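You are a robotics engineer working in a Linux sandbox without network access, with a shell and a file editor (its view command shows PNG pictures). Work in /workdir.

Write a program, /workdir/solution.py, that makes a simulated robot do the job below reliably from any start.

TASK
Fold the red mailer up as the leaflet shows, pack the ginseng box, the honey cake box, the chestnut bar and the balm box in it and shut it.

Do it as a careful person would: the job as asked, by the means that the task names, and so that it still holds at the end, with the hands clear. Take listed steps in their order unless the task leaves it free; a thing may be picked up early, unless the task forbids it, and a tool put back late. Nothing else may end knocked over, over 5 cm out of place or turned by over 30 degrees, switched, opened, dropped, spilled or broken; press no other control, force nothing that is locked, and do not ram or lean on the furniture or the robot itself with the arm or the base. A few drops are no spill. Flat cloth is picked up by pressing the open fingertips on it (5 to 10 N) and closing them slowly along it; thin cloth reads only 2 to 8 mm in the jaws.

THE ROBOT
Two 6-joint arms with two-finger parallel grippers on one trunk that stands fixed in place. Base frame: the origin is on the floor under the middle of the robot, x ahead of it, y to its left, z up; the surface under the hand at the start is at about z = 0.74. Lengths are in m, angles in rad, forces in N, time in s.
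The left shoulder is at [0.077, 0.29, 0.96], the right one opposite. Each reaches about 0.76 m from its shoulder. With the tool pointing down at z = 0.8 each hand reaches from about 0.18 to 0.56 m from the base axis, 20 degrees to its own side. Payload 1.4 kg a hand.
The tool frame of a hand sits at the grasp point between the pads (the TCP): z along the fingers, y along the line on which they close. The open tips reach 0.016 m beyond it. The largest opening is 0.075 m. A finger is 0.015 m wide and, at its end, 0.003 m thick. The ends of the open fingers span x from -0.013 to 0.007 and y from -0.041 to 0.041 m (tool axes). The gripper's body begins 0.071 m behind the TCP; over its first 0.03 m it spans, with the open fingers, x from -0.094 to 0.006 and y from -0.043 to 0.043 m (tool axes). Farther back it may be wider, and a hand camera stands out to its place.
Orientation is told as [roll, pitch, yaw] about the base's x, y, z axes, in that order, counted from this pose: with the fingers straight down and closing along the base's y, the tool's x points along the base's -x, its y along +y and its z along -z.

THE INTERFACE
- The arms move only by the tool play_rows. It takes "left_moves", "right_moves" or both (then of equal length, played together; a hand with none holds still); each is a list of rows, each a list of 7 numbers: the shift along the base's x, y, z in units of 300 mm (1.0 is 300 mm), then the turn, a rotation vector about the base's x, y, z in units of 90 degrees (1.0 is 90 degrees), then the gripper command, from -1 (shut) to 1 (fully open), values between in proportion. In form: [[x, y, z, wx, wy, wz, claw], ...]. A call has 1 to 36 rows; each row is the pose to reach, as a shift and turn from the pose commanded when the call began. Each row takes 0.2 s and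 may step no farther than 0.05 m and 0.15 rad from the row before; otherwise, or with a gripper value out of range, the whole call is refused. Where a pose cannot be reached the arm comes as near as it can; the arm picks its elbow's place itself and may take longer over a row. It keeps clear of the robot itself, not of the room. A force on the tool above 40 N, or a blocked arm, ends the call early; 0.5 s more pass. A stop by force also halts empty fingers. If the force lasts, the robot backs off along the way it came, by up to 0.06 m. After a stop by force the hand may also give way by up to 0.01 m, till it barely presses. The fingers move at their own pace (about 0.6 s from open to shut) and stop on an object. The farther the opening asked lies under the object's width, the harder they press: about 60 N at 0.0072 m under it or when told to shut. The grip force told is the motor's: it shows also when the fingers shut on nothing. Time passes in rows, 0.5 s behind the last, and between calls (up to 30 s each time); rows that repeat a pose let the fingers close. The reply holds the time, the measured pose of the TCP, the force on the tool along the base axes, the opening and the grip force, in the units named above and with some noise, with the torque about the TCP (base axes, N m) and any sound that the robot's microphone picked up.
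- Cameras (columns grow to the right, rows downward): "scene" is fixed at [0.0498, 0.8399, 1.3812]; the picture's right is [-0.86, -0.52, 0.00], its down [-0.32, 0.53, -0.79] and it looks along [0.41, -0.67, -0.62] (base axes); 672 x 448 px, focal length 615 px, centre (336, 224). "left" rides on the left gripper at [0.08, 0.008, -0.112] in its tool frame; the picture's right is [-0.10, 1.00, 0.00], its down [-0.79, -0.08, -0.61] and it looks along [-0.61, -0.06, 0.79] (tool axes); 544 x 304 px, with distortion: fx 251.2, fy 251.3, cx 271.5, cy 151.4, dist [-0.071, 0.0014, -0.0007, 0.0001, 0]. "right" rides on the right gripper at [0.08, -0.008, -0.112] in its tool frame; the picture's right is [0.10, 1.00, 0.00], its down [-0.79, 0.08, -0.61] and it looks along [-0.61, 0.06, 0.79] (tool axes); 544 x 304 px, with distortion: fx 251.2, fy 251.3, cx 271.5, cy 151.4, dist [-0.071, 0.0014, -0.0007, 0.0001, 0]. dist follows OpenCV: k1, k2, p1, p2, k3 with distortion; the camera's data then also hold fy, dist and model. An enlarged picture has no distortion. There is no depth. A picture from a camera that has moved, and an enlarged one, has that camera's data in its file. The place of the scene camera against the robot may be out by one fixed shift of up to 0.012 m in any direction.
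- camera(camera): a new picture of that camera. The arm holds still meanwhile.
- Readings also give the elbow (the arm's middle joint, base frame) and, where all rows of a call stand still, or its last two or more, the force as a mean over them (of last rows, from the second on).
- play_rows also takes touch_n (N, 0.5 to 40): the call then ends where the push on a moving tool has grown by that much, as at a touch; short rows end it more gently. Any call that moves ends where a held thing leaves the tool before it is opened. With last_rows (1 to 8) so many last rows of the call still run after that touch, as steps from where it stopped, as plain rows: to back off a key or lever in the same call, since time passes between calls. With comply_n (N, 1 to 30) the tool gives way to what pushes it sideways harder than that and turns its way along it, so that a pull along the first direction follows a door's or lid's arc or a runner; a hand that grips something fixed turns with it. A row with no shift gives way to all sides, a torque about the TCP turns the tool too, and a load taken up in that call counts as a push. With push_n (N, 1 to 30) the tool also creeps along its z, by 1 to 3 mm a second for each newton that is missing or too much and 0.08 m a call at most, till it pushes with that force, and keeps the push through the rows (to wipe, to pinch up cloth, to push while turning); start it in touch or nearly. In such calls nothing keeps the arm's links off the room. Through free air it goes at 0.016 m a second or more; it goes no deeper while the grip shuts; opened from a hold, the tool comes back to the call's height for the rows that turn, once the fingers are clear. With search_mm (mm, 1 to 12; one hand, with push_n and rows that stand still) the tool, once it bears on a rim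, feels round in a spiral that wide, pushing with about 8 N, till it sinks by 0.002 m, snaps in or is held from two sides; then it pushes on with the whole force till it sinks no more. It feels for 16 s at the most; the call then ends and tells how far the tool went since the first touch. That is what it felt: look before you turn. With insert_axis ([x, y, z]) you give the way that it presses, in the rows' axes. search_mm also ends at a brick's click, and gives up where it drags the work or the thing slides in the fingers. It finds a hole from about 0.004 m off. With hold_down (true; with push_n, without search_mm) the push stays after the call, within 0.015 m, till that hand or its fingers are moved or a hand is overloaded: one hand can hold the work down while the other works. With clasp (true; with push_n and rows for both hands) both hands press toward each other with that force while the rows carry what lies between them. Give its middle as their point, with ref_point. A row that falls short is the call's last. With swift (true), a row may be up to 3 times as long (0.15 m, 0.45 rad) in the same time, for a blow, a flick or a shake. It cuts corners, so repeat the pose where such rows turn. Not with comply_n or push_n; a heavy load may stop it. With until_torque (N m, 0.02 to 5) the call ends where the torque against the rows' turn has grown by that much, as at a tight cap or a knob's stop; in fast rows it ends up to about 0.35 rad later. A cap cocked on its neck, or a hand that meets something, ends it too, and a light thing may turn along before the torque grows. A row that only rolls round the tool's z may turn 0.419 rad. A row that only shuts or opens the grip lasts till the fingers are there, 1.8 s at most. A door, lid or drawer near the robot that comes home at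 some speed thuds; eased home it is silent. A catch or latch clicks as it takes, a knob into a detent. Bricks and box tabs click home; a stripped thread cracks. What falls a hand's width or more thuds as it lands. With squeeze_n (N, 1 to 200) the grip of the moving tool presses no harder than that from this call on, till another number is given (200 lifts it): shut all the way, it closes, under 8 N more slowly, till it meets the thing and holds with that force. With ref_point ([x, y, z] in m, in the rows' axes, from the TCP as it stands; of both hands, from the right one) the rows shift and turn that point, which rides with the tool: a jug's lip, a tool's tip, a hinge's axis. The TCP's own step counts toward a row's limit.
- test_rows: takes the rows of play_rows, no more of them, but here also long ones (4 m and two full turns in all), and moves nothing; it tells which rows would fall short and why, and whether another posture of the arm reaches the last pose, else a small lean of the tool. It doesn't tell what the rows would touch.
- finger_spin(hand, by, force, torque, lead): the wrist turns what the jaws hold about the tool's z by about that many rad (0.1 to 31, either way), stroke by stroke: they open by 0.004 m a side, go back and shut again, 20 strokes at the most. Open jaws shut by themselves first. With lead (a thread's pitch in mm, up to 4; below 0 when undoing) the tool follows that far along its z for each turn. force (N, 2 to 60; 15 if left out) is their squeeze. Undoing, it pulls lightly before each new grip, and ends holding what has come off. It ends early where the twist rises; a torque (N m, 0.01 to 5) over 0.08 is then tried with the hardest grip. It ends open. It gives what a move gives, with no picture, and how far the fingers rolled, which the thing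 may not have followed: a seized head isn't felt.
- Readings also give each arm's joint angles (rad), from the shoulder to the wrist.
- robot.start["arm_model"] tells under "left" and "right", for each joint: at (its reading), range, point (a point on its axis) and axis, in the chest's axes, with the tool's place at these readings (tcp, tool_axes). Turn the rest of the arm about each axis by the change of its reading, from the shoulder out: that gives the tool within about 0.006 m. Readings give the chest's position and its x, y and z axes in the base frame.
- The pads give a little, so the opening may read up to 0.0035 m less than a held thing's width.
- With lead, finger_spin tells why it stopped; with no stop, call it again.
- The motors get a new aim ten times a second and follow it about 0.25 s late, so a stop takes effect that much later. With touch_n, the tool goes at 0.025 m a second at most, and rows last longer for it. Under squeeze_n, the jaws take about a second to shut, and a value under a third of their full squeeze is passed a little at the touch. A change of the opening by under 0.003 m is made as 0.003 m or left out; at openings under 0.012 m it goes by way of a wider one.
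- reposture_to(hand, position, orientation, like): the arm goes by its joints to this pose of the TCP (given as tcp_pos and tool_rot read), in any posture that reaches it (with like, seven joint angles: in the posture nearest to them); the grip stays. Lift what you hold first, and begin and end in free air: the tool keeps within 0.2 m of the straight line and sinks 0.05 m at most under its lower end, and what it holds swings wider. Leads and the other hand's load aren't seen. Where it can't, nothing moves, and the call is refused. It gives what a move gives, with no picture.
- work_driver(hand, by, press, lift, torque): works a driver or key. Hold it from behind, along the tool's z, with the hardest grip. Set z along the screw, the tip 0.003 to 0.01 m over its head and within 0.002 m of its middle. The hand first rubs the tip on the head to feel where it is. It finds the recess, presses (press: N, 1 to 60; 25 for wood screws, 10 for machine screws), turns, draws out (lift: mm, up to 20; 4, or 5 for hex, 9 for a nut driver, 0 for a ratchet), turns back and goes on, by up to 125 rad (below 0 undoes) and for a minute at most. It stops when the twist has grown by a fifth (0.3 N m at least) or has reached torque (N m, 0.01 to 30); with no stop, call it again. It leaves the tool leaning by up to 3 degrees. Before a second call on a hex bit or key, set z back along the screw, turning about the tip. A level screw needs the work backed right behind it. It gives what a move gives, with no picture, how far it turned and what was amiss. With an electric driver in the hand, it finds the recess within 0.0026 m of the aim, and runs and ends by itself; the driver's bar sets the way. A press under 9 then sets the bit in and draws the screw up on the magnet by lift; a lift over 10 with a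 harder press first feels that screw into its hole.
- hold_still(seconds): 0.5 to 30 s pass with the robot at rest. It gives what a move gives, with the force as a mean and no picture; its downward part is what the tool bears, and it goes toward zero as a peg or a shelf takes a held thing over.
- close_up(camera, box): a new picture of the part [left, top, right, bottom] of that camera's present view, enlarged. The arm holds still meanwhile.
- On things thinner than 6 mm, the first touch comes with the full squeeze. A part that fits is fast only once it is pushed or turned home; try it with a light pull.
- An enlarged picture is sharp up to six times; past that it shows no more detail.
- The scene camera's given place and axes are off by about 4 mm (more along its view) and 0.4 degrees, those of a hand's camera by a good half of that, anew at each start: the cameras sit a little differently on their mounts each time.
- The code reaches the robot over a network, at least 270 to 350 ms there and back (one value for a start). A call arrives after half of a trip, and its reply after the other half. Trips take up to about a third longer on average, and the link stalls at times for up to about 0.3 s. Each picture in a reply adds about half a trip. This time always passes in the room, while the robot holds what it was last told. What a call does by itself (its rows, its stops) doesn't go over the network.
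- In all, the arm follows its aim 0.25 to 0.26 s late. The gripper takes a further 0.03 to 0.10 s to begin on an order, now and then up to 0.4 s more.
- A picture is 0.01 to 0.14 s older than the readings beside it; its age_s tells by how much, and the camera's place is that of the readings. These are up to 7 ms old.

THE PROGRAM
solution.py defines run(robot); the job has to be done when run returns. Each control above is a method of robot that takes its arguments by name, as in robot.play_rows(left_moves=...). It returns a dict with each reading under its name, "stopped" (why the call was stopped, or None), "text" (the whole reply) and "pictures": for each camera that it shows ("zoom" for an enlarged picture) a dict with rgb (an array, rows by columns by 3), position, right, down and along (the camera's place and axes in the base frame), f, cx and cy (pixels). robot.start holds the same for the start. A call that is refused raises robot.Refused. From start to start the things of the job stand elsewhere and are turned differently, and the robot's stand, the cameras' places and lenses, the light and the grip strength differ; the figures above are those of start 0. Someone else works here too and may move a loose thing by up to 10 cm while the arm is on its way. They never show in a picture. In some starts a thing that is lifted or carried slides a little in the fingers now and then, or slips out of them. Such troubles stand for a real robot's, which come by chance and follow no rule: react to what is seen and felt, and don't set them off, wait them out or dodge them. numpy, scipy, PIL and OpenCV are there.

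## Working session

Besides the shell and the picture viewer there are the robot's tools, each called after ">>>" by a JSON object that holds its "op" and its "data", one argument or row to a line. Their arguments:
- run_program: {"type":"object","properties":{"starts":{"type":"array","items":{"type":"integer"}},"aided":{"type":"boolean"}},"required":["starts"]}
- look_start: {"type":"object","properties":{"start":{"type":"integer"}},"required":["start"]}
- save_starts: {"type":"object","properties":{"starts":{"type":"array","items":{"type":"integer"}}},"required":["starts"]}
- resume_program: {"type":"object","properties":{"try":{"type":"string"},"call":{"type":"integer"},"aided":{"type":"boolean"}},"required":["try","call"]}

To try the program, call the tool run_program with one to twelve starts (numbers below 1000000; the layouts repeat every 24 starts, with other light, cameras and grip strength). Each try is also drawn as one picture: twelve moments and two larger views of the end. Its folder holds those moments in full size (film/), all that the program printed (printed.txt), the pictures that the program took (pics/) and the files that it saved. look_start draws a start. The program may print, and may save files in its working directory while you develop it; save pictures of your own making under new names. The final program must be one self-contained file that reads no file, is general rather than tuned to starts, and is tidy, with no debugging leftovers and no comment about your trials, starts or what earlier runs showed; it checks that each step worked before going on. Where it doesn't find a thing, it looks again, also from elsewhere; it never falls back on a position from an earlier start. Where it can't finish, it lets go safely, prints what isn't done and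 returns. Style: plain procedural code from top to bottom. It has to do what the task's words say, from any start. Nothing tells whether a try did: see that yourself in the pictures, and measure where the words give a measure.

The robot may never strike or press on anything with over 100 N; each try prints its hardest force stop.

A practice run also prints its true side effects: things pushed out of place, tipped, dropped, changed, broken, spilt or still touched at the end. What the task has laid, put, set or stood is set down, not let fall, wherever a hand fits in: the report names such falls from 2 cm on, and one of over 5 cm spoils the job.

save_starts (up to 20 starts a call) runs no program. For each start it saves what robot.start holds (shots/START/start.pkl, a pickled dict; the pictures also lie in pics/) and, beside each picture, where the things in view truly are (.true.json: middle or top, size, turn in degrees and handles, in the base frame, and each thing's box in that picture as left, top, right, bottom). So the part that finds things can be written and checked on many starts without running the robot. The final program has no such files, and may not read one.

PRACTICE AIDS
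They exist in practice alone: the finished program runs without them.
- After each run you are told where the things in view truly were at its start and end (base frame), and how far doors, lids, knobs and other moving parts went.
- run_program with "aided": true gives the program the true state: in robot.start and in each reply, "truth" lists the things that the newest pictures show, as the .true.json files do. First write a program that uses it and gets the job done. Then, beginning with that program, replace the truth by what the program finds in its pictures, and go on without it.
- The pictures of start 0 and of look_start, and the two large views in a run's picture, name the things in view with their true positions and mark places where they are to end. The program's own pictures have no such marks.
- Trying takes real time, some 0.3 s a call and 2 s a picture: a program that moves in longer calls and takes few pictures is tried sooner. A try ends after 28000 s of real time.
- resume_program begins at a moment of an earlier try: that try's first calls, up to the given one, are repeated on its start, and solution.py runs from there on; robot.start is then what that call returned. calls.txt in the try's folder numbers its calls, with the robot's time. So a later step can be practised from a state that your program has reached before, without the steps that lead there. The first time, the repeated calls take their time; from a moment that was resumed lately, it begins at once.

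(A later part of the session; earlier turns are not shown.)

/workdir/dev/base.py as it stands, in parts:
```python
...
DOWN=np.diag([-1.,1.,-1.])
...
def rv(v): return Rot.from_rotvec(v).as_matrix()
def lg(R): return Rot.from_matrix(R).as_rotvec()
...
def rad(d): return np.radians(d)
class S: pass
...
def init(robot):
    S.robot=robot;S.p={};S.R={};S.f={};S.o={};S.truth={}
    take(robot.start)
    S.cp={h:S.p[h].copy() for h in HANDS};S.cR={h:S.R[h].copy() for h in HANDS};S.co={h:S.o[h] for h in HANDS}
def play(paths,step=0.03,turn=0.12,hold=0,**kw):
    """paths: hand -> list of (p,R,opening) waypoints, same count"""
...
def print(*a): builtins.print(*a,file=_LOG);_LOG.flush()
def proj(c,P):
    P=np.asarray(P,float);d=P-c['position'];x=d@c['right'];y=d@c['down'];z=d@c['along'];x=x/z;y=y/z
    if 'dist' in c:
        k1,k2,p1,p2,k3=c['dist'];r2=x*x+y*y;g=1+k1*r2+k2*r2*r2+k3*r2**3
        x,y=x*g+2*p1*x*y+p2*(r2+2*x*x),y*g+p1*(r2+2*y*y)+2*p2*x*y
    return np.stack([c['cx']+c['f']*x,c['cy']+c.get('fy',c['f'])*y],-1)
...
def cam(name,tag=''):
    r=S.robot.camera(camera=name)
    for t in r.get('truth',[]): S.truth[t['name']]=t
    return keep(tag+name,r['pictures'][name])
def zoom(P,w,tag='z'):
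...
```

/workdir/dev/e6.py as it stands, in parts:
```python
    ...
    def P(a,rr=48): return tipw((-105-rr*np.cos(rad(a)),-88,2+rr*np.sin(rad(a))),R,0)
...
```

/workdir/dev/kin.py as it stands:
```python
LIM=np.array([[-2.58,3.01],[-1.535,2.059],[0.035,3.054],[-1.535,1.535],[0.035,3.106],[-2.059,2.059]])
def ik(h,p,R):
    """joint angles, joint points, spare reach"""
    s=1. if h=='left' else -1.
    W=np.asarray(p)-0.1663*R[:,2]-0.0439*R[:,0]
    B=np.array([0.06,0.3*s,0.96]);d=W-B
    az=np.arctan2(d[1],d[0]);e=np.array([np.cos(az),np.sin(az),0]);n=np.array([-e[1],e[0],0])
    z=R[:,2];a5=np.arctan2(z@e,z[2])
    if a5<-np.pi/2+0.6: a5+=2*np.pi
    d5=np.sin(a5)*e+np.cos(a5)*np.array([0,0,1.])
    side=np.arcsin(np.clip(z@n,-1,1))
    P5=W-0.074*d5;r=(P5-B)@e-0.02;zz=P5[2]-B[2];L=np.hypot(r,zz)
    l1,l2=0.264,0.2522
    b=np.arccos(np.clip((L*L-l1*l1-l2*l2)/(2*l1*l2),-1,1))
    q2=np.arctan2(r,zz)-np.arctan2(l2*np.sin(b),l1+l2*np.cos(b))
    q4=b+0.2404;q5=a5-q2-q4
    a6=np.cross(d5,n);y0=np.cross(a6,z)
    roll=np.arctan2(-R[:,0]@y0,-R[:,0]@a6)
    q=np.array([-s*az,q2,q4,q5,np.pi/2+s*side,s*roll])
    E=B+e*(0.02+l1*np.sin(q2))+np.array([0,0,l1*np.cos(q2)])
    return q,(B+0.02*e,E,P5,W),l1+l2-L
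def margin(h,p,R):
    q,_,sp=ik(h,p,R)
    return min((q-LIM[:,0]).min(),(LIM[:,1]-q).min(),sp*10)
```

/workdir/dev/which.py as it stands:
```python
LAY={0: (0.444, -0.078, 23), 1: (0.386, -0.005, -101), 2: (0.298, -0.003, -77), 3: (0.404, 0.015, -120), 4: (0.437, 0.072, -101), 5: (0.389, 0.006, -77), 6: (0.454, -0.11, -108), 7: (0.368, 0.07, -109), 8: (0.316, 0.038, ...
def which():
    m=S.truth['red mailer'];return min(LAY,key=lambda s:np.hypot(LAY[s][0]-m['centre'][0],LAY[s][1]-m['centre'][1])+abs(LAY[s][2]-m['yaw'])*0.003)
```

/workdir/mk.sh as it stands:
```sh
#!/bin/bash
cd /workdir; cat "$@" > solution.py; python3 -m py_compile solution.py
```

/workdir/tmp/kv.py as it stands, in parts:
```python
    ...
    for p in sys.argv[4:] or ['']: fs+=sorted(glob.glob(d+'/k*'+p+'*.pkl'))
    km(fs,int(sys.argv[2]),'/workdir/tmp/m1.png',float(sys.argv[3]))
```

```bash
cd /workdir && d=$(ls -d runs/* | tail -1); echo $d; awk '{print $1, $0}' $d/log.txt | sed 's/\[.*\] //' | cut -c1-60
```

```text
runs/016_start23
arc90 arc90 -90.0 tilt 0
back back -90.0 tilt 0
arc90 arc90 -90.0 tilt 0
back back -90.0 tilt 0
arc90 arc90 -90.0 tilt 0
back back -90.0 tilt 0
arc90 arc90 -90.0 tilt 0
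held15 held15 -90.0 tilt 0
back back -90.0 tilt 0
arc90 arc90 -90.0 tilt 0
held30 held30 -90.0 tilt 0
back back -90.0 tilt 0
arc90 arc90 -90.0 tilt 0
back back -90.0 tilt 0
arc120 arc120 -90.0 tilt 0
back back -90.0 tilt 0
arc120 arc120 -90.0 tilt 0
back back -90.0 tilt 0
arc120 arc120 -90.0 tilt 0
held30 held30 -90.0 tilt 0
back back -90.0 tilt 0
later later -90.0 tilt 0
```

```bash
cd /workdir && sed 's/ \[.*\] l/ l/; s/|.*//; s/lag.*\] //' runs/016_start23/log.txt | tr '\n' ';'
```

```text
arc90 lfe=93 ;back lfe=47 ;arc90 lfe=93 ;back lfe=49 ;arc90 lfe=93 ;back lfe=50 ;arc90 lfe=93 ;held15 lfe=93 ;back lfe=54 ;arc90 lfe=93 ;held30 lfe=94 ;back lfe=55 ;arc90 lfe=94 ;back lfe=55 ;arc120 lfe=122 ;back lfe=62 ;arc120 lfe=122 ;back lfe=65 ;arc120 lfe=123 ;held30 lfe=123 ;back lfe=73 ;later lfe=73 ;
```

```bash
cd /workdir
cat > dev/e7.py <<'E'
import re
def rows(h,seq): return [[*map(float,(p-S.cp[h])/0.3),*map(float,lg(R@S.cR[h].T)/(np.pi/2)),-1.0] for p,R in seq]
def run(robot):
    init(robot);s=which();rg=np.random.default_rng(s);out=[]
    play({h:[(np.array([0.3,0.3*k,0.95]),DOWN,0)] for h,k in (('left',1),('right',-1))},step=0.045)
    def rnd(h,p):
        for i in range(200):
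            t=rg.uniform(0,rad(55));a=rg.uniform(0,7)
            R=rv([t*np.cos(a),t*np.sin(a),0])@rv([0,0,rg.uniform(-2.8,2.8)])@DOWN
            if margin(h,p,R)>0.1 and np.linalg.norm(lg(R@DOWN.T))<2.9: return R
    t0=time.time();n=0
    while n<450 and time.time()-t0<300:
        pl=np.array([rg.uniform(.22,.5),rg.uniform(-.08,.12),rg.uniform(.76,.86)]);Rl=rnd('left',pl)
        pr=np.array([rg.uniform(.22,.5),rg.uniform(-.12,.08),rg.uniform(.76,.86)]);Rr=rnd('right',pr)
        if Rl is None or Rr is None: continue
        body=n%4==3
        if body:
            pl=np.array([rg.uniform(.1,.15),rg.uniform(-.05,.35),rg.uniform(.76,.9)]);d=np.array([1.,0,0]);Rl=rnd('left',pl+0.15*d)
            if Rl is None: continue
            L=[(pl+d*k*0.008,Rl) for k in range(28,-1,-1)];Q=[(S.cp['right'],S.cR['right'])]*29
        else:
            d=np.array([0,1.,0])
            L=[(pl+d*k*0.005,Rl) for k in range(33,-1,-1)];Q=[(pr-d*k*0.005,Rr) for k in range(33,-1,-1)]
        if margin('left',*L[0])<0.03 or margin('right',*Q[0])<0.03: continue
        n+=1
        try: r=robot.test_rows(left_moves=rows('left',L),right_moves=rows('right',Q))
        except robot.Refused as e: print(str(e)[:200]);continue
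        out.append((body,L,Q,r['text']))
        if n<4: print(r['text'][:700])
    pickle.dump(out,open('coll.pkl','wb'))
E
./mk.sh dev/base.py dev/kin.py dev/which.py dev/e7.py
```

```text
(no output)
```

>>> {"op": "run_program", "data": {
  "starts": [14,9],
  "aided": true
}}

```text
start 14: the program ran to its end; ended at 104 s after 295 calls; force stops 0; side effects: none; picture: runs/017_start14/film.png
truly, at the start (base frame, m): red mailer middle [0.371, -0.005, 0.741], turned -87.0 degrees; ginseng box middle [0.35, 0.323, 0.749], turned 115.0 degrees; red mailer inside top [0.374, -0.004, 0.743], turned -87.0 degrees; honey cake box middle [0.474, 0.348, 0.749], turned -3.0 degrees; chestnut bar middle [0.419, -0.356, 0.748], turned -17.0 degrees; balm box middle [0.591, -0.282, 0.749], turned -93.0 degrees; red mailer right front ear middle [0.281, -0.144, 0.741], turned to -0.0 degrees (shut 90.0, open 0.0); red mailer left front ear middle [0.267, 0.125, 0.741], turned to -0.0 degrees (shut 90.0, open 0.0); red mailer left outer wall middle [0.363, 0.135, 0.741], turned to 0.0 degrees (shut 90.0, open 0.0); red mailer right outer wall middle [0.378, -0.144, 0.741], turned to 0.0 degrees (shut 90.0, open 0.0); red mailer left wall top middle [0.361, 0.17, 0.741], turned to 0.0 degrees (shut 90.0, open 0.0); red mailer right wall top middle [0.38, -0.179, 0.741], turned to 0.0 degrees (shut 90.0, open 0.0); red mailer left inner wall middle [0.359, 0.204, 0.741], turned to 0.0 degrees (shut 90.0, open 0.0); red mailer right inner wall middle [0.382, -0.214, 0.741], turned to 0.0 degrees (shut 90.0, open 0.0); red mailer front wall middle [0.273, -0.01, 0.741], turned to 0.0 degrees (shut 90.0, open 0.0); red mailer left back ear middle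 [0.46, 0.135, 0.741], turned to 0.0 degrees (shut 90.0, open 0.0)
truly, at the end (base frame, m): red mailer middle [0.371, -0.005, 0.741], turned -87.0 degrees; ginseng box middle [0.35, 0.323, 0.749], turned 115.0 degrees; red mailer inside top [0.374, -0.004, 0.743], turned -87.0 degrees; honey cake box middle [0.474, 0.348, 0.749], turned -3.0 degrees; chestnut bar middle [0.419, -0.356, 0.748], turned -17.0 degrees; balm box middle [0.591, -0.282, 0.749], turned -93.0 degrees; red mailer left inner wall middle [0.359, 0.204, 0.741], turned to 0.0 degrees (shut 90.0, open 0.0); red mailer right inner wall middle [0.382, -0.214, 0.741], turned to 0.0 degrees (shut 90.0, open 0.0); red mailer right wall top middle [0.38, -0.179, 0.741], turned to 0.0 degrees (shut 90.0, open 0.0); red mailer left wall top middle [0.361, 0.17, 0.741], turned to 0.0 degrees (shut 90.0, open 0.0); red mailer right front ear middle [0.281, -0.144, 0.741], turned to -0.0 degrees (shut 90.0, open 0.0); red mailer right outer wall middle [0.378, -0.144, 0.741], turned to 0.0 degrees (shut 90.0, open 0.0); red mailer left front ear middle [0.267, 0.125, 0.741], turned to -0.0 degrees (shut 90.0, open 0.0); red mailer left outer wall middle [0.363, 0.135, 0.741], turned to 0.0 degrees (shut 90.0, open 0.0); red mailer left back ear middle [0.46, 0.135, 0.741], turned to 0.0 degrees (shut 90.0, open 0.0); red mailer right back ear middle [0.474, -0.134, 0.741], turned to 0.0 degrees (shut 90.0, open 0.0)
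truly, parts that move: red mailer right front ear turns from 90 (shut) to 0 (open) degrees: -0 at the start, -0 to -0 on the way, -0 at the end; red mailer left front ear turns from 90 (shut) to 0 (open) degrees: -0 at the start, -0 to -0 on the way, -0 at the end; red mailer left outer wall turns from 90 (shut) to 0 (open) degrees: 0 at the start, 0 to 0 on the way, 0 at the end; red mailer right outer wall turns from 90 (shut) to 0 (open) degrees: 0 at the start, 0 to 0 on the way, 0 at the end; red mailer left wall top turns from 90 (shut) to 0 (open) degrees: 0 at the start, 0 to 0 on the way, 0 at the end; red mailer right wall top turns from 90 (shut) to 0 (open) degrees: 0 at the start, 0 to 0 on the way, 0 at the end; red mailer left inner wall turns from 90 (shut) to 0 (open) degrees: 0 at the start, 0 to 0 on the way, 0 at the end; red mailer right inner wall turns from 90 (shut) to 0 (open) degrees: 0 at the start, 0 to 0 on the way, 0 at the end

start 9: the program ran to its end; ended at 102 s after 293 calls; force stops 0; side effects: none; picture: runs/017_start9/film.png
truly, at the start (base frame, m): red mailer middle [0.415, -0.005, 0.741], turned -101.0 degrees; ginseng box middle [0.297, 0.29, 0.749], turned 129.0 degrees; red mailer inside top [0.419, -0.006, 0.743], turned -101.0 degrees; honey cake box middle [0.5, 0.316, 0.749], turned 163.0 degrees; chestnut bar middle [0.397, -0.38, 0.748], turned -159.0 degrees; balm box middle [0.519, -0.28, 0.749], turned -86.0 degrees; red mailer left front ear middle [0.345, 0.145, 0.741], turned to -0.0 degrees (shut 90.0, open 0.0); red mailer left wall top middle [0.448, 0.166, 0.741], turned to 0.0 degrees (shut 90.0, open 0.0); red mailer left outer wall middle [0.441, 0.132, 0.741], turned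 to 0.0 degrees (shut 90.0, open 0.0); red mailer left inner wall middle [0.454, 0.2, 0.741], turned to 0.0 degrees (shut 90.0, open 0.0); red mailer right front ear middle [0.295, -0.12, 0.741], turned to -0.0 degrees (shut 90.0, open 0.0); red mailer right wall top middle [0.382, -0.177, 0.741], turned to 0.0 degrees (shut 90.0, open 0.0); red mailer right outer wall middle [0.389, -0.143, 0.741], turned to 0.0 degrees (shut 90.0, open 0.0); red mailer right inner wall middle [0.376, -0.211, 0.741], turned to 0.0 degrees (shut 90.0, open 0.0); red mailer front wall middle [0.319, 0.013, 0.741], turned to 0.0 degrees (shut 90.0, open 0.0); red mailer left back ear middle [0.535, 0.109, 0.741], turned to 0.0 degrees (shut 90.0, open 0.0)
truly, at the end (base frame, m): red mailer middle [0.415, -0.005, 0.741], turned -101.0 degrees; ginseng box middle [0.297, 0.29, 0.749], turned 129.0 degrees; red mailer inside top [0.419, -0.006, 0.743], turned -101.0 degrees; honey cake box middle [0.5, 0.316, 0.749], turned 163.0 degrees; chestnut bar middle [0.397, -0.38, 0.748], turned -159.0 degrees; balm box middle [0.519, -0.28, 0.749], turned -86.0 degrees; red mailer right inner wall middle [0.376, -0.211, 0.741], turned to 0.0 degrees (shut 90.0, open 0.0); red mailer right wall top middle [0.382, -0.177, 0.741], turned to 0.0 degrees (shut 90.0, open 0.0); red mailer left front ear middle [0.345, 0.145, 0.741], turned to -0.0 degrees (shut 90.0, open 0.0); red mailer right outer wall middle [0.389, -0.143, 0.741], turned to 0.0 degrees (shut 90.0, open 0.0); red mailer right front ear middle [0.295, -0.12, 0.741], turned to -0.0 degrees (shut 90.0, open 0.0); red mailer left inner wall middle [0.454, 0.2, 0.741], turned to 0.0 degrees (shut 90.0, open 0.0); red mailer left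 wall top middle [0.448, 0.166, 0.741], turned to 0.0 degrees (shut 90.0, open 0.0); red mailer left outer wall middle [0.441, 0.132, 0.741], turned to 0.0 degrees (shut 90.0, open 0.0); red mailer right back ear middle [0.485, -0.156, 0.741], turned to 0.0 degrees (shut 90.0, open 0.0); red mailer front wall middle [0.319, 0.013, 0.741], turned to 0.0 degrees (shut 90.0, open 0.0)
truly, parts that move: red mailer left front ear turns from 90 (shut) to 0 (open) degrees: -0 at the start, -0 to -0 on the way, -0 at the end; red mailer left wall top turns from 90 (shut) to 0 (open) degrees: 0 at the start, 0 to 0 on the way, 0 at the end; red mailer left outer wall turns from 90 (shut) to 0 (open) degrees: 0 at the start, 0 to 0 on the way, 0 at the end; red mailer left inner wall turns from 90 (shut) to 0 (open) degrees: 0 at the start, 0 to 0 on the way, 0 at the end; red mailer right front ear turns from 90 (shut) to 0 (open) degrees: -0 at the start, -0 to -0 on the way, -0 at the end; red mailer right wall top turns from 90 (shut) to 0 (open) degrees: 0 at the start, 0 to 0 on the way, 0 at the end; red mailer right outer wall turns from 90 (shut) to 0 (open) degrees: 0 at the start, 0 to 0 on the way, 0 at the end; red mailer right inner wall turns from 90 (shut) to 0 (open) degrees: 0 at the start, 0 to 0 on the way, 0 at the end
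```

```bash
cd /workdir; cut -c1-500 runs/017_start14/log.txt | head -12; python3 -c "
import pickle
for s in (14,9): print(len(pickle.load(open(f'runs/017_start{s}/coll.pkl','rb'))))"
```

```text
every row is in reach
every row is in reach
every row is in reach
294
292
```

```bash
cd /workdir && cat > tmp/fitcoll.py <<'E'
import pickle,re,numpy as np,collections
exec(open('dev/kin.py').read())
D=[d for s in (14,9) for d in pickle.load(open(f'runs/017_start{s}/coll.pkl','rb'))]
c=collections.Counter()
for b,L,Q,t in D:
    m=re.findall(r'row (\d+)[^:]*: ([^;,.]*)',t)
    c[(b,m[0][1] if m else None, (int(m[0][0])>1) if m else None)]+=1
for k,v in c.most_common(): print(k,v)
print([t[:500] for b,L,Q,t in D if 'other arm' in t][:2])
E
python3 tmp/fitcoll.py
```

```text
(False, None, None) 318
(True, "the arm would meet the robot's body", True) 125
(False, 'the arm would meet the other arm', True) 94
(False, "the arm would meet the robot's body", False) 24
(True, None, None) 15
(True, 'joint 6 at its end (1 is at the shoulder)', True) 5
(False, "the arm would meet the robot's body", True) 3
(True, 'joint 3 at its end (1 is at the shoulder)', True) 1
(False, 'the arm would meet the other arm', False) 1
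['right hand would fall short: row 10 (row 10: the arm would meet the other arm; short by 0.005 m and 0.0 rad; another posture of the arm reaches the last pose)', 'right hand would fall short: row 26 (row 26: the arm would meet the other arm; short by 0.004 m and 0.0 rad; another posture of the arm reaches the last pose)']
```

```bash
cd /workdir && cat > dev/coll.py <<'E'
def segd(a,b,c,d):
    u,v,w=b-a,d-c,a-c;A,B,C,D,E=u@u,u@v,v@v,u@w,v@w
    s=np.clip((B*E-C*D)/max(A*C-B*B,1e-12),0,1);t=np.clip((B*s+E)/max(C,1e-12),0,1);s=np.clip((B*t-D)/max(A,1e-12),0,1)
    return np.linalg.norm(w+s*u-t*v)
def caps(h,p,R):
    q,(B,E,P5,W),_=ik(h,p,R);x,y,z=R.T
    return [(B,E),(E,P5),(P5,W),(W,W+0.05*z),(p-0.1*z-0.07*x,p-0.1*z-0.01*x),(p-0.118*z+0.04*x,p-0.118*z+0.08*x),(p-0.06*z-0.02*x,p+0.005*z)]
E
cat > tmp/fitcoll.py <<'E'
import pickle,re,numpy as np,collections
from scipy.optimize import minimize
exec(open('dev/kin.py').read());exec(open('dev/coll.py').read())
D=[d for s in (14,9) for d in pickle.load(open(f'runs/017_start{s}/coll.pkl','rb'))]
def dm(l,r):
    a,b=caps('left',*l),caps('right',*r)
    return np.array([[segd(*i,*j) for j in b] for i in a])
Bd=[];Fr=[];Bo=[]
for b,L,Q,t in D:
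    m=re.findall(r'\(row (\d+): ([^;,.]*)',t)
    k=min([int(x[0]) for x in m])-1 if m else None
    if not b:
        if m and k>0 and 'other' in m[0][1]: Bd.append(dm(L[k],Q[k]))
        elif not m: Fr.append(np.min([dm(L[i],Q[i]) for i in (20,25,29,33)],0))
    elif m and k>0 and 'body' in m[0][1]: Bo.append(L[k])
Bd=np.array(Bd);Fr=np.array(Fr)
def gap(r,X): return (X-r[:,None]-r[None,:]).reshape(len(X),-1).min(1)
def cost(r): return np.sum((gap(r,Bd)+0.004)**2)+np.sum(np.minimum(gap(r,Fr),0)**2)
best=min((minimize(cost,np.random.uniform(.02,.06,7),method='Nelder-Mead',options=dict(maxiter=3000)) for i in range(12)),key=lambda o:o.fun)
r=best.x;print(np.round(r,3),best.fun);g=gap(r,Bd);print(np.round(np.percentile(g,[0,5,25,50,75,95,100]),3),np.round(np.percentile(gap(r,Fr),[0,1,5,25]),3))
print(collections.Counter(tuple(sorted(np.unravel_index(np.argmin(x-r[:,None]-r[None,:]),(7,7)))) for x in Bd).most_common())
# body boundary
for p,R in Bo[:0]: pass
X=[]
for p,R in Bo:
    c=caps('left',p,R);pts=[(a+(b-a)*s,r[i],i) for i,(a,b) in enumerate(c) if i>0 for s in np.linspace(0,1,5)]
    X.append(pts)
def bg(q,pts):
    xe,zt,xt=q
    return min(min(np.hypot(max(P[0]-xe,0),max(P[2]-zt,0))-rr, np.hypot(max(P[0]-xt,0),max(abs(P[1])-0.1,0))-rr) for P,rr,i in pts)
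o=minimize(lambda q:sum(bg(q,p)**2 for p in X),[0.14,0.89,0.05],method='Nelder-Mead');print(o.x,np.round(np.percentile([bg(o.x,p) for p in X],[0,5,25,50,75,95,100]),3))
E
python3 tmp/fitcoll.py
```

```text
[ 0.037  0.031 -0.02  -0.017  0.032  0.014 -0.   ] 0.30710896385179554
[-0.035 -0.02   0.01   0.032  0.053  0.078  0.091] [-0.06  -0.057 -0.049 -0.015]
[((np.int64(4), np.int64(4)), 34), ((np.int64(4), np.int64(5)), 24), ((np.int64(1), np.int64(1)), 9), ((np.int64(1), np.int64(5)), 9), ((np.int64(1), np.int64(4)), 8), ((np.int64(5), np.int64(5)), 3), ((np.int64(0), np.int64(1)), 2), ((np.int64(4), np.int64(6)), 2)]
[0.16781767 0.87884073 0.04825716] [-0.024 -0.014 -0.005  0.     0.003  0.015  0.055]
```

```bash
cd /workdir && python3 - <<'E'
import pickle,re,numpy as np,collections
exec(open('dev/kin.py').read());exec(open('dev/coll.py').read())
D=[d for s in (14,9) for d in pickle.load(open(f'runs/017_start{s}/coll.pkl','rb'))]
print(collections.Counter(t[:10] for b,L,Q,t in D if not b))
DOWN=np.diag([-1.,1,-1])
def dm(l,r):
    a,b=caps('left',*l),caps('right',*r)
    return np.array([[segd(*i,*j) for j in b] for i in a]).min()
A=[]
for b,L,Q,t in D:
    m=re.findall(r'\(row (\d+): ([^;,.]*)',t)
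    if b or not m or 'other' not in m[0][1]: continue
    k=int(m[0][0])-1
    A.append((t[0]=='l',dm(L[k],Q[k]),dm(L[-1],Q[k]),dm(L[k],Q[-1]),dm((np.array([.3,.3,.95]),DOWN),Q[k]),dm(L[k],(np.array([.3,-.3,.95]),DOWN))))
A=np.array(A)
for s in (0,1): print(s,np.round(A[A[:,0]==s].mean(0),3),np.round(A[A[:,0]==s].std(0),3))
F=np.array([dm(L[-1],Q[-1]) for b,L,Q,t in D if not b and 'every' in t]);print(np.percentile(F,[0,5,25,50]))
E
```

```text
Counter({'every row ': 318, 'left hand ': 83, 'right hand': 39})
0 [0.    0.066 0.041 0.041 0.31  0.325] [0.    0.035 0.022 0.022 0.049 0.062]
1 [1.    0.085 0.05  0.049 0.321 0.323] [0.    0.034 0.032 0.032 0.058 0.052]
[6.25287458e-05 7.13422870e-03 2.76505715e-02 6.03574864e-02]
```

```bash
cd /workdir && python3 - <<'E'
import pickle,re,numpy as np,collections
exec(open('dev/kin.py').read());exec(open('dev/coll.py').read())
np.set_printoptions(precision=3,suppress=True,linewidth=150)
D=[d for s in (14,9) for d in pickle.load(open(f'runs/017_start{s}/coll.pkl','rb'))]
def dm(l,r):
    a,b=caps('left',*l),caps('right',*r)
    X=np.array([[segd(*i,*j) for j in b] for i in a]);return np.minimum(X,X.T)
Bd=[];Fr=[]
for b,L,Q,t in D:
    m=re.findall(r'\(row (\d+): ([^;,.]*)',t)
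    if b: continue
    if m and 'other' in m[0][1] and int(m[0][0])>1: k=int(m[0][0])-1;Bd.append(dm(L[k],Q[k]))
    if not m: Fr.append(np.min([dm(L[i],Q[i]) for i in (15,20,25,29,33)],0))
Bd=np.array(Bd);Fr=np.array(Fr)
T=Fr.min(0);print(T);print(np.percentile(Fr,3,axis=0));print(np.percentile(Bd,10,axis=0))
g=(Bd-T).reshape(len(Bd),-1);print(np.percentile(g.min(1),[0,10,50,90,100]))
print(collections.Counter(tuple(map(int,np.unravel_index(np.argmin(x),(7,7)))) for x in g).most_common())
E
```

```text
[[0.17  0.018 0.017 0.066 0.119 0.117 0.163]
 [0.018 0.005 0.    0.001 0.028 0.011 0.072]
 [0.017 0.    0.001 0.003 0.001 0.002 0.014]
 [0.066 0.001 0.003 0.009 0.001 0.001 0.009]
 [0.119 0.028 0.001 0.001 0.004 0.001 0.006]
 [0.117 0.011 0.002 0.001 0.001 0.006 0.002]
 [0.163 0.072 0.014 0.009 0.006 0.002 0.002]]
[[0.238 0.105 0.11  0.139 0.174 0.181 0.226]
 [0.105 0.018 0.009 0.022 0.06  0.05  0.099]
 [0.11  0.009 0.016 0.017 0.022 0.014 0.055]
 [0.139 0.022 0.017 0.021 0.008 0.013 0.033]
 [0.174 0.06  0.022 0.008 0.014 0.016 0.014]
 [0.181 0.05  0.014 0.013 0.016 0.034 0.025]
 [0.226 0.099 0.055 0.033 0.014 0.025 0.016]]
[[0.331 0.179 0.179 0.218 0.25  0.255 0.296]
 [0.179 0.087 0.089 0.121 0.127 0.106 0.161]
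 [0.179 0.089 0.113 0.109 0.095 0.072 0.119]
 [0.218 0.121 0.109 0.106 0.085 0.057 0.101]
 [0.25  0.127 0.095 0.085 0.075 0.042 0.071]
 [0.255 0.106 0.072 0.057 0.042 0.074 0.053]
 [0.296 0.161 0.119 0.101 0.071 0.053 0.081]]
[0.001 0.023 0.078 0.112 0.135]
[((4, 4), 20), ((4, 5), 17), ((2, 5), 10), ((1, 1), 7), ((1, 6), 7), ((5, 6), 6), ((1, 4), 5), ((4, 6), 5), ((6, 6), 5), ((5, 5), 4), ((0, 1), 3), ((3, 5), 2), ((3, 3), 1), ((1, 5), 1), ((2, 4), 1)]
```

```bash
cd /workdir && sed -i 's/+np.sum(np.minimum(gap(r,Fr),0)\*\*2)//' tmp/fitcoll.py && python3 tmp/fitcoll.py
```

```text
[0.028 0.025 0.068 0.033 0.03  0.016 0.01 ] 0.030094599804926483
[-0.043 -0.031 -0.016 -0.005  0.005  0.03   0.042] [-0.134 -0.13  -0.106 -0.058]
[((np.int64(2), np.int64(2)), 51), ((np.int64(2), np.int64(5)), 16), ((np.int64(2), np.int64(4)), 7), ((np.int64(4), np.int64(5)), 6), ((np.int64(1), np.int64(2)), 4), ((np.int64(5), np.int64(5)), 2), ((np.int64(0), np.int64(2)), 2), ((np.int64(4), np.int64(6)), 1), ((np.int64(4), np.int64(4)), 1), ((np.int64(5), np.int64(6)), 1)]
[0.16151173 0.87511318 0.0406316 ] [-0.039 -0.016 -0.008 -0.003  0.005  0.015  0.057]
```

```bash
cd /workdir && cat > dev/e7.py <<'E'
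def rows(h,seq): return [[*map(float,(p-S.cp[h])/0.3),*map(float,lg(R@S.cR[h].T)/(np.pi/2)),-1.0] for p,R in seq]
def run(robot):
    init(robot);s=which();rg=np.random.default_rng(s);out=[]
    play({h:[(np.array([0.3,0.36*k,0.95]),DOWN,0)] for h,k in (('left',1),('right',-1))},step=0.045)
    def rnd(h,p,lo,hi):
        for i in range(200):
            t=rg.uniform(0,rad(45));a=rg.uniform(0,7)
            R=rv([t*np.cos(a),t*np.sin(a),0])@rv([0,0,rg.uniform(lo,hi)])@DOWN
            if margin(h,p,R)>0.15: return R
    for j in range(16):
        pr=np.array([rg.uniform(.3,.45),rg.uniform(-.1,.03),0.85]);Rr=rnd('right',pr,-0.9,2.4)
        if Rr is None: continue
        play({'right':[(pr,Rr,0)]},step=0.045,turn=0.14);n=0
        for i in range(200):
            pl=np.array([pr[0]+rg.uniform(-.16,.1),pr[1]-0.03,rg.uniform(.82,.92)]);Rl=rnd('left',pl+[0,.1,0],-2.6,0.9)
            if Rl is None or pl[0]<0.25: continue
            L=[(pl+np.array([0,1.,0])*k*0.008,Rl) for k in range(35,-1,-1)]
            if margin('left',*L[0])<0.03: continue
            r=robot.test_rows(left_moves=rows('left',L))
            out.append((False,L,[(S.p['right'],S.R['right'])]*36,r['text']));n+=1
            if n==22: break
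    pickle.dump(out,open('coll.pkl','wb'))
E
./mk.sh dev/base.py dev/kin.py dev/which.py dev/e7.py
```

```text
(no output)
```

>>> {"op": "run_program", "data": {
  "starts": [14],
  "aided": true
}}

```text
start 14: the program ran to its end; ended at 164 s after 369 calls; force stops 0; side effects: none; picture: runs/018_start14/film.png
truly, at the start (base frame, m): red mailer middle [0.371, -0.005, 0.741], turned -87.0 degrees; ginseng box middle [0.35, 0.323, 0.749], turned 115.0 degrees; red mailer inside top [0.374, -0.004, 0.743], turned -87.0 degrees; honey cake box middle [0.474, 0.348, 0.749], turned -3.0 degrees; chestnut bar middle [0.419, -0.356, 0.748], turned -17.0 degrees; balm box middle [0.591, -0.282, 0.749], turned -93.0 degrees; red mailer right front ear middle [0.281, -0.144, 0.741], turned to -0.0 degrees (shut 90.0, open 0.0); red mailer left front ear middle [0.267, 0.125, 0.741], turned to -0.0 degrees (shut 90.0, open 0.0); red mailer left outer wall middle [0.363, 0.135, 0.741], turned to 0.0 degrees (shut 90.0, open 0.0); red mailer right outer wall middle [0.378, -0.144, 0.741], turned to 0.0 degrees (shut 90.0, open 0.0); red mailer left wall top middle [0.361, 0.17, 0.741], turned to 0.0 degrees (shut 90.0, open 0.0); red mailer right wall top middle [0.38, -0.179, 0.741], turned to 0.0 degrees (shut 90.0, open 0.0); red mailer left inner wall middle [0.359, 0.204, 0.741], turned to 0.0 degrees (shut 90.0, open 0.0); red mailer right inner wall middle [0.382, -0.214, 0.741], turned to 0.0 degrees (shut 90.0, open 0.0); red mailer front wall middle [0.273, -0.01, 0.741], turned to 0.0 degrees (shut 90.0, open 0.0); red mailer left back ear middle [0.46, 0.135, 0.741], turned to 0.0 degrees (shut 90.0, open 0.0)
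truly, at the end (base frame, m): red mailer middle [0.371, -0.005, 0.741], turned -87.0 degrees; ginseng box middle [0.35, 0.323, 0.749], turned 115.0 degrees; red mailer inside top [0.374, -0.004, 0.743], turned -87.0 degrees; honey cake box middle [0.474, 0.348, 0.749], turned -3.0 degrees; chestnut bar middle [0.419, -0.356, 0.748], turned -17.0 degrees; balm box middle [0.591, -0.282, 0.749], turned -93.0 degrees; red mailer front wall middle [0.273, -0.01, 0.741], turned to 0.0 degrees (shut 90.0, open 0.0); red mailer right front ear middle [0.281, -0.144, 0.741], turned to -0.0 degrees (shut 90.0, open 0.0); red mailer right outer wall middle [0.378, -0.144, 0.741], turned to 0.0 degrees (shut 90.0, open 0.0); red mailer back wall middle [0.469, 0.001, 0.741], turned to -0.0 degrees (shut 90.0, open 0.0); red mailer right wall top middle [0.38, -0.179, 0.741], turned to 0.0 degrees (shut 90.0, open 0.0); red mailer left front ear middle [0.267, 0.125, 0.741], turned to -0.0 degrees (shut 90.0, open 0.0); red mailer left outer wall middle [0.363, 0.135, 0.741], turned to 0.0 degrees (shut 90.0, open 0.0); red mailer right back ear middle [0.474, -0.134, 0.741], turned to 0.0 degrees (shut 90.0, open 0.0); red mailer right inner wall middle [0.382, -0.214, 0.741], turned to 0.0 degrees (shut 90.0, open 0.0); red mailer left wall top middle [0.361, 0.17, 0.741], turned to 0.0 degrees (shut 90.0, open 0.0)
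truly, parts that move: red mailer right front ear turns from 90 (shut) to 0 (open) degrees: -0 at the start, -0 to -0 on the way, -0 at the end; red mailer left front ear turns from 90 (shut) to 0 (open) degrees: -0 at the start, -0 to -0 on the way, -0 at the end; red mailer left outer wall turns from 90 (shut) to 0 (open) degrees: 0 at the start, 0 to 0 on the way, 0 at the end; red mailer right outer wall turns from 90 (shut) to 0 (open) degrees: 0 at the start, 0 to 0 on the way, 0 at the end; red mailer left wall top turns from 90 (shut) to 0 (open) degrees: 0 at the start, 0 to 0 on the way, 0 at the end; red mailer right wall top turns from 90 (shut) to 0 (open) degrees: 0 at the start, 0 to 0 on the way, 0 at the end; red mailer left inner wall turns from 90 (shut) to 0 (open) degrees: 0 at the start, 0 to 0 on the way, 0 at the end; red mailer right inner wall turns from 90 (shut) to 0 (open) degrees: 0 at the start, 0 to 0 on the way, 0 at the end
```

```bash
cd /workdir && cat > tmp/fitcoll.py <<'E'
import pickle,re,numpy as np,collections
from scipy.optimize import minimize
exec(open('dev/kin.py').read());exec(open('dev/coll.py').read())
D=pickle.load(open('runs/018_start14/coll.pkl','rb'))
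def dm(l,r):
    a,b=caps('left',*l),caps('right',*r)
    return np.array([[segd(*i,*j) for j in b] for i in a])
Bd=[];Fr=[];c=collections.Counter()
for b,L,Q,t in D:
    m=re.findall(r'\(row (\d+): ([^;,.]*)',t)
    k=min([int(x[0]) for x in m])-1 if m else None
    c[m[0][1] if m else None]+=1
    if m and k>0 and 'other' in m[0][1]: Bd.append(dm(L[k],Q[k]))
    elif not m: Fr.append(np.min([dm(L[i],Q[i]) for i in (20,25,30,35)],0))
print(c)
Bd=np.array(Bd);Fr=np.array(Fr)
def gap(r,X): return (X-r[:,None]-r[None,:]).reshape(len(X),-1).min(1)
def cost(r): return np.sum(np.abs(gap(r,Bd)+0.003))
best=min((minimize(cost,np.random.uniform(.02,.06,7),method='Nelder-Mead',options=dict(maxiter=3000)) for i in range(12)),key=lambda o:o.fun)
r=best.x;print(np.round(r,3),best.fun);g=gap(r,Bd);print(np.round(np.percentile(g,[0,5,25,50,75,95,100]),3),np.round(np.percentile(gap(r,Fr),[0,5,25,50]),3))
print(collections.Counter(tuple(sorted(map(int,np.unravel_index(np.argmin(x-r[:,None]-r[None,:]),(7,7))))) for x in Bd).most_common())
E
python3 tmp/fitcoll.py
```

```text
Counter({'the arm would meet the other arm': 315, None: 30, 'joint 4 at its end (1 is at the shoulder)': 4, "the arm can't take that pose from this posture": 3})
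[ 0.026 -0.009  0.066  0.044 -0.03  -0.01   0.012] 2.8986647619254304
[-0.031 -0.017 -0.008 -0.003  0.007  0.027  0.058] [-0.021 -0.011  0.01   0.018]
[((2, 2), 241), ((2, 3), 21), ((2, 5), 17), ((3, 5), 8), ((6, 6), 4), ((0, 2), 3), ((1, 2), 2), ((3, 3), 1), ((5, 6), 1)]
```

```bash
cd /workdir && cat > tmp/t.py <<'E'
import pickle,glob,numpy as np
exec(open('dev/kin.py').read());exec(open('dev/coll.py').read())
np.set_printoptions(precision=3,suppress=True,linewidth=150)
k=pickle.load(open('runs/015_start14/k001_z.pkl','rb'))
a,b=[caps(h,k['p'][h],k['R'][h]) for h in ('left','right')]
print(np.array([[segd(*i,*j) for j in b] for i in a]))
for h in ('left','right'): print(h,np.array(ik(h,k['p'][h],k['R'][h])[1]),k['R'][h][:,0])
E
python3 tmp/t.py
```

```text
[[0.313 0.312 0.383 0.42  0.44  0.487 0.483]
 [0.107 0.102 0.239 0.263 0.294 0.289 0.319]
 [0.107 0.102 0.238 0.245 0.258 0.255 0.276]
 [0.152 0.149 0.241 0.241 0.24  0.239 0.252]
 [0.19  0.197 0.239 0.235 0.236 0.234 0.243]
 [0.246 0.217 0.241 0.239 0.239 0.263 0.254]
 [0.25  0.238 0.246 0.235 0.231 0.236 0.225]]
left [[ 0.068  0.282  0.96 ]
 [ 0.14   0.121  1.157]
 [ 0.229 -0.076  1.028]
 [ 0.23  -0.078  0.954]] [-0.065  0.998  0.006]
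right [[ 0.076 -0.289  0.96 ]
 [ 0.265 -0.158  1.09 ]
 [ 0.46  -0.022  1.005]
 [ 0.466 -0.018  0.932]] [ 0.042 -0.982 -0.182]
```

```bash
cd /workdir
cat > tmp/top.py <<'E'
import pickle,numpy as np,cv2,sys
from PIL import Image,ImageDraw
src=open('dev/base.py').read();exec(src[src.index('def proj'):src.index('S.n=0')])
ims=[]
res=0.004
xs=np.arange(0.95,0.1,-res);ys=np.arange(0.7,-0.8,-res)
P=np.stack([*np.meshgrid(xs,ys,indexing='ij'),np.full((len(xs),len(ys)),0.74)],-1)
for s in range(24):
    c=pickle.load(open(f'shots/{s}/start.pkl','rb'))['pictures']['scene']
    uv=proj(c,P).astype(np.float32)
    im=cv2.remap(c['rgb'],uv[...,0],uv[...,1],cv2.INTER_LINEAR)
    im=np.clip(im*(130/max(60,im[im.sum(2)>0].mean())),0,255).astype(np.uint8)
    I=Image.fromarray(im);d=ImageDraw.Draw(I)
    f=lambda x,y:((0.7-y)/res,(0.95-x)/res)
    x0=0.39
    d.line([f(x0+v,u) for u,v in ((.165,-.13),(.165,-.066),(.245,-.066),(.245,.066),(.165,.066),(.145,.26),(.09,.316),(-.09,.316),(-.145,.26),(-.165,.066),(-.245,.066),(-.245,-.066),(-.165,-.066),(-.165,-.13),(.165,-.13))],fill=(0,255,255))
    d.text((3,3),str(s),fill=(0,255,0));ims.append(I)
w,h=ims[0].size
M=Image.new('RGB',(w*4,h*6))
for i,I in enumerate(ims): M.paste(I,((i%4)*w,(i//4)*h))
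M.save('tmp/m1.png');print(M.size)
E
python3 tmp/top.py
```

```text
(1500, 1278)
```

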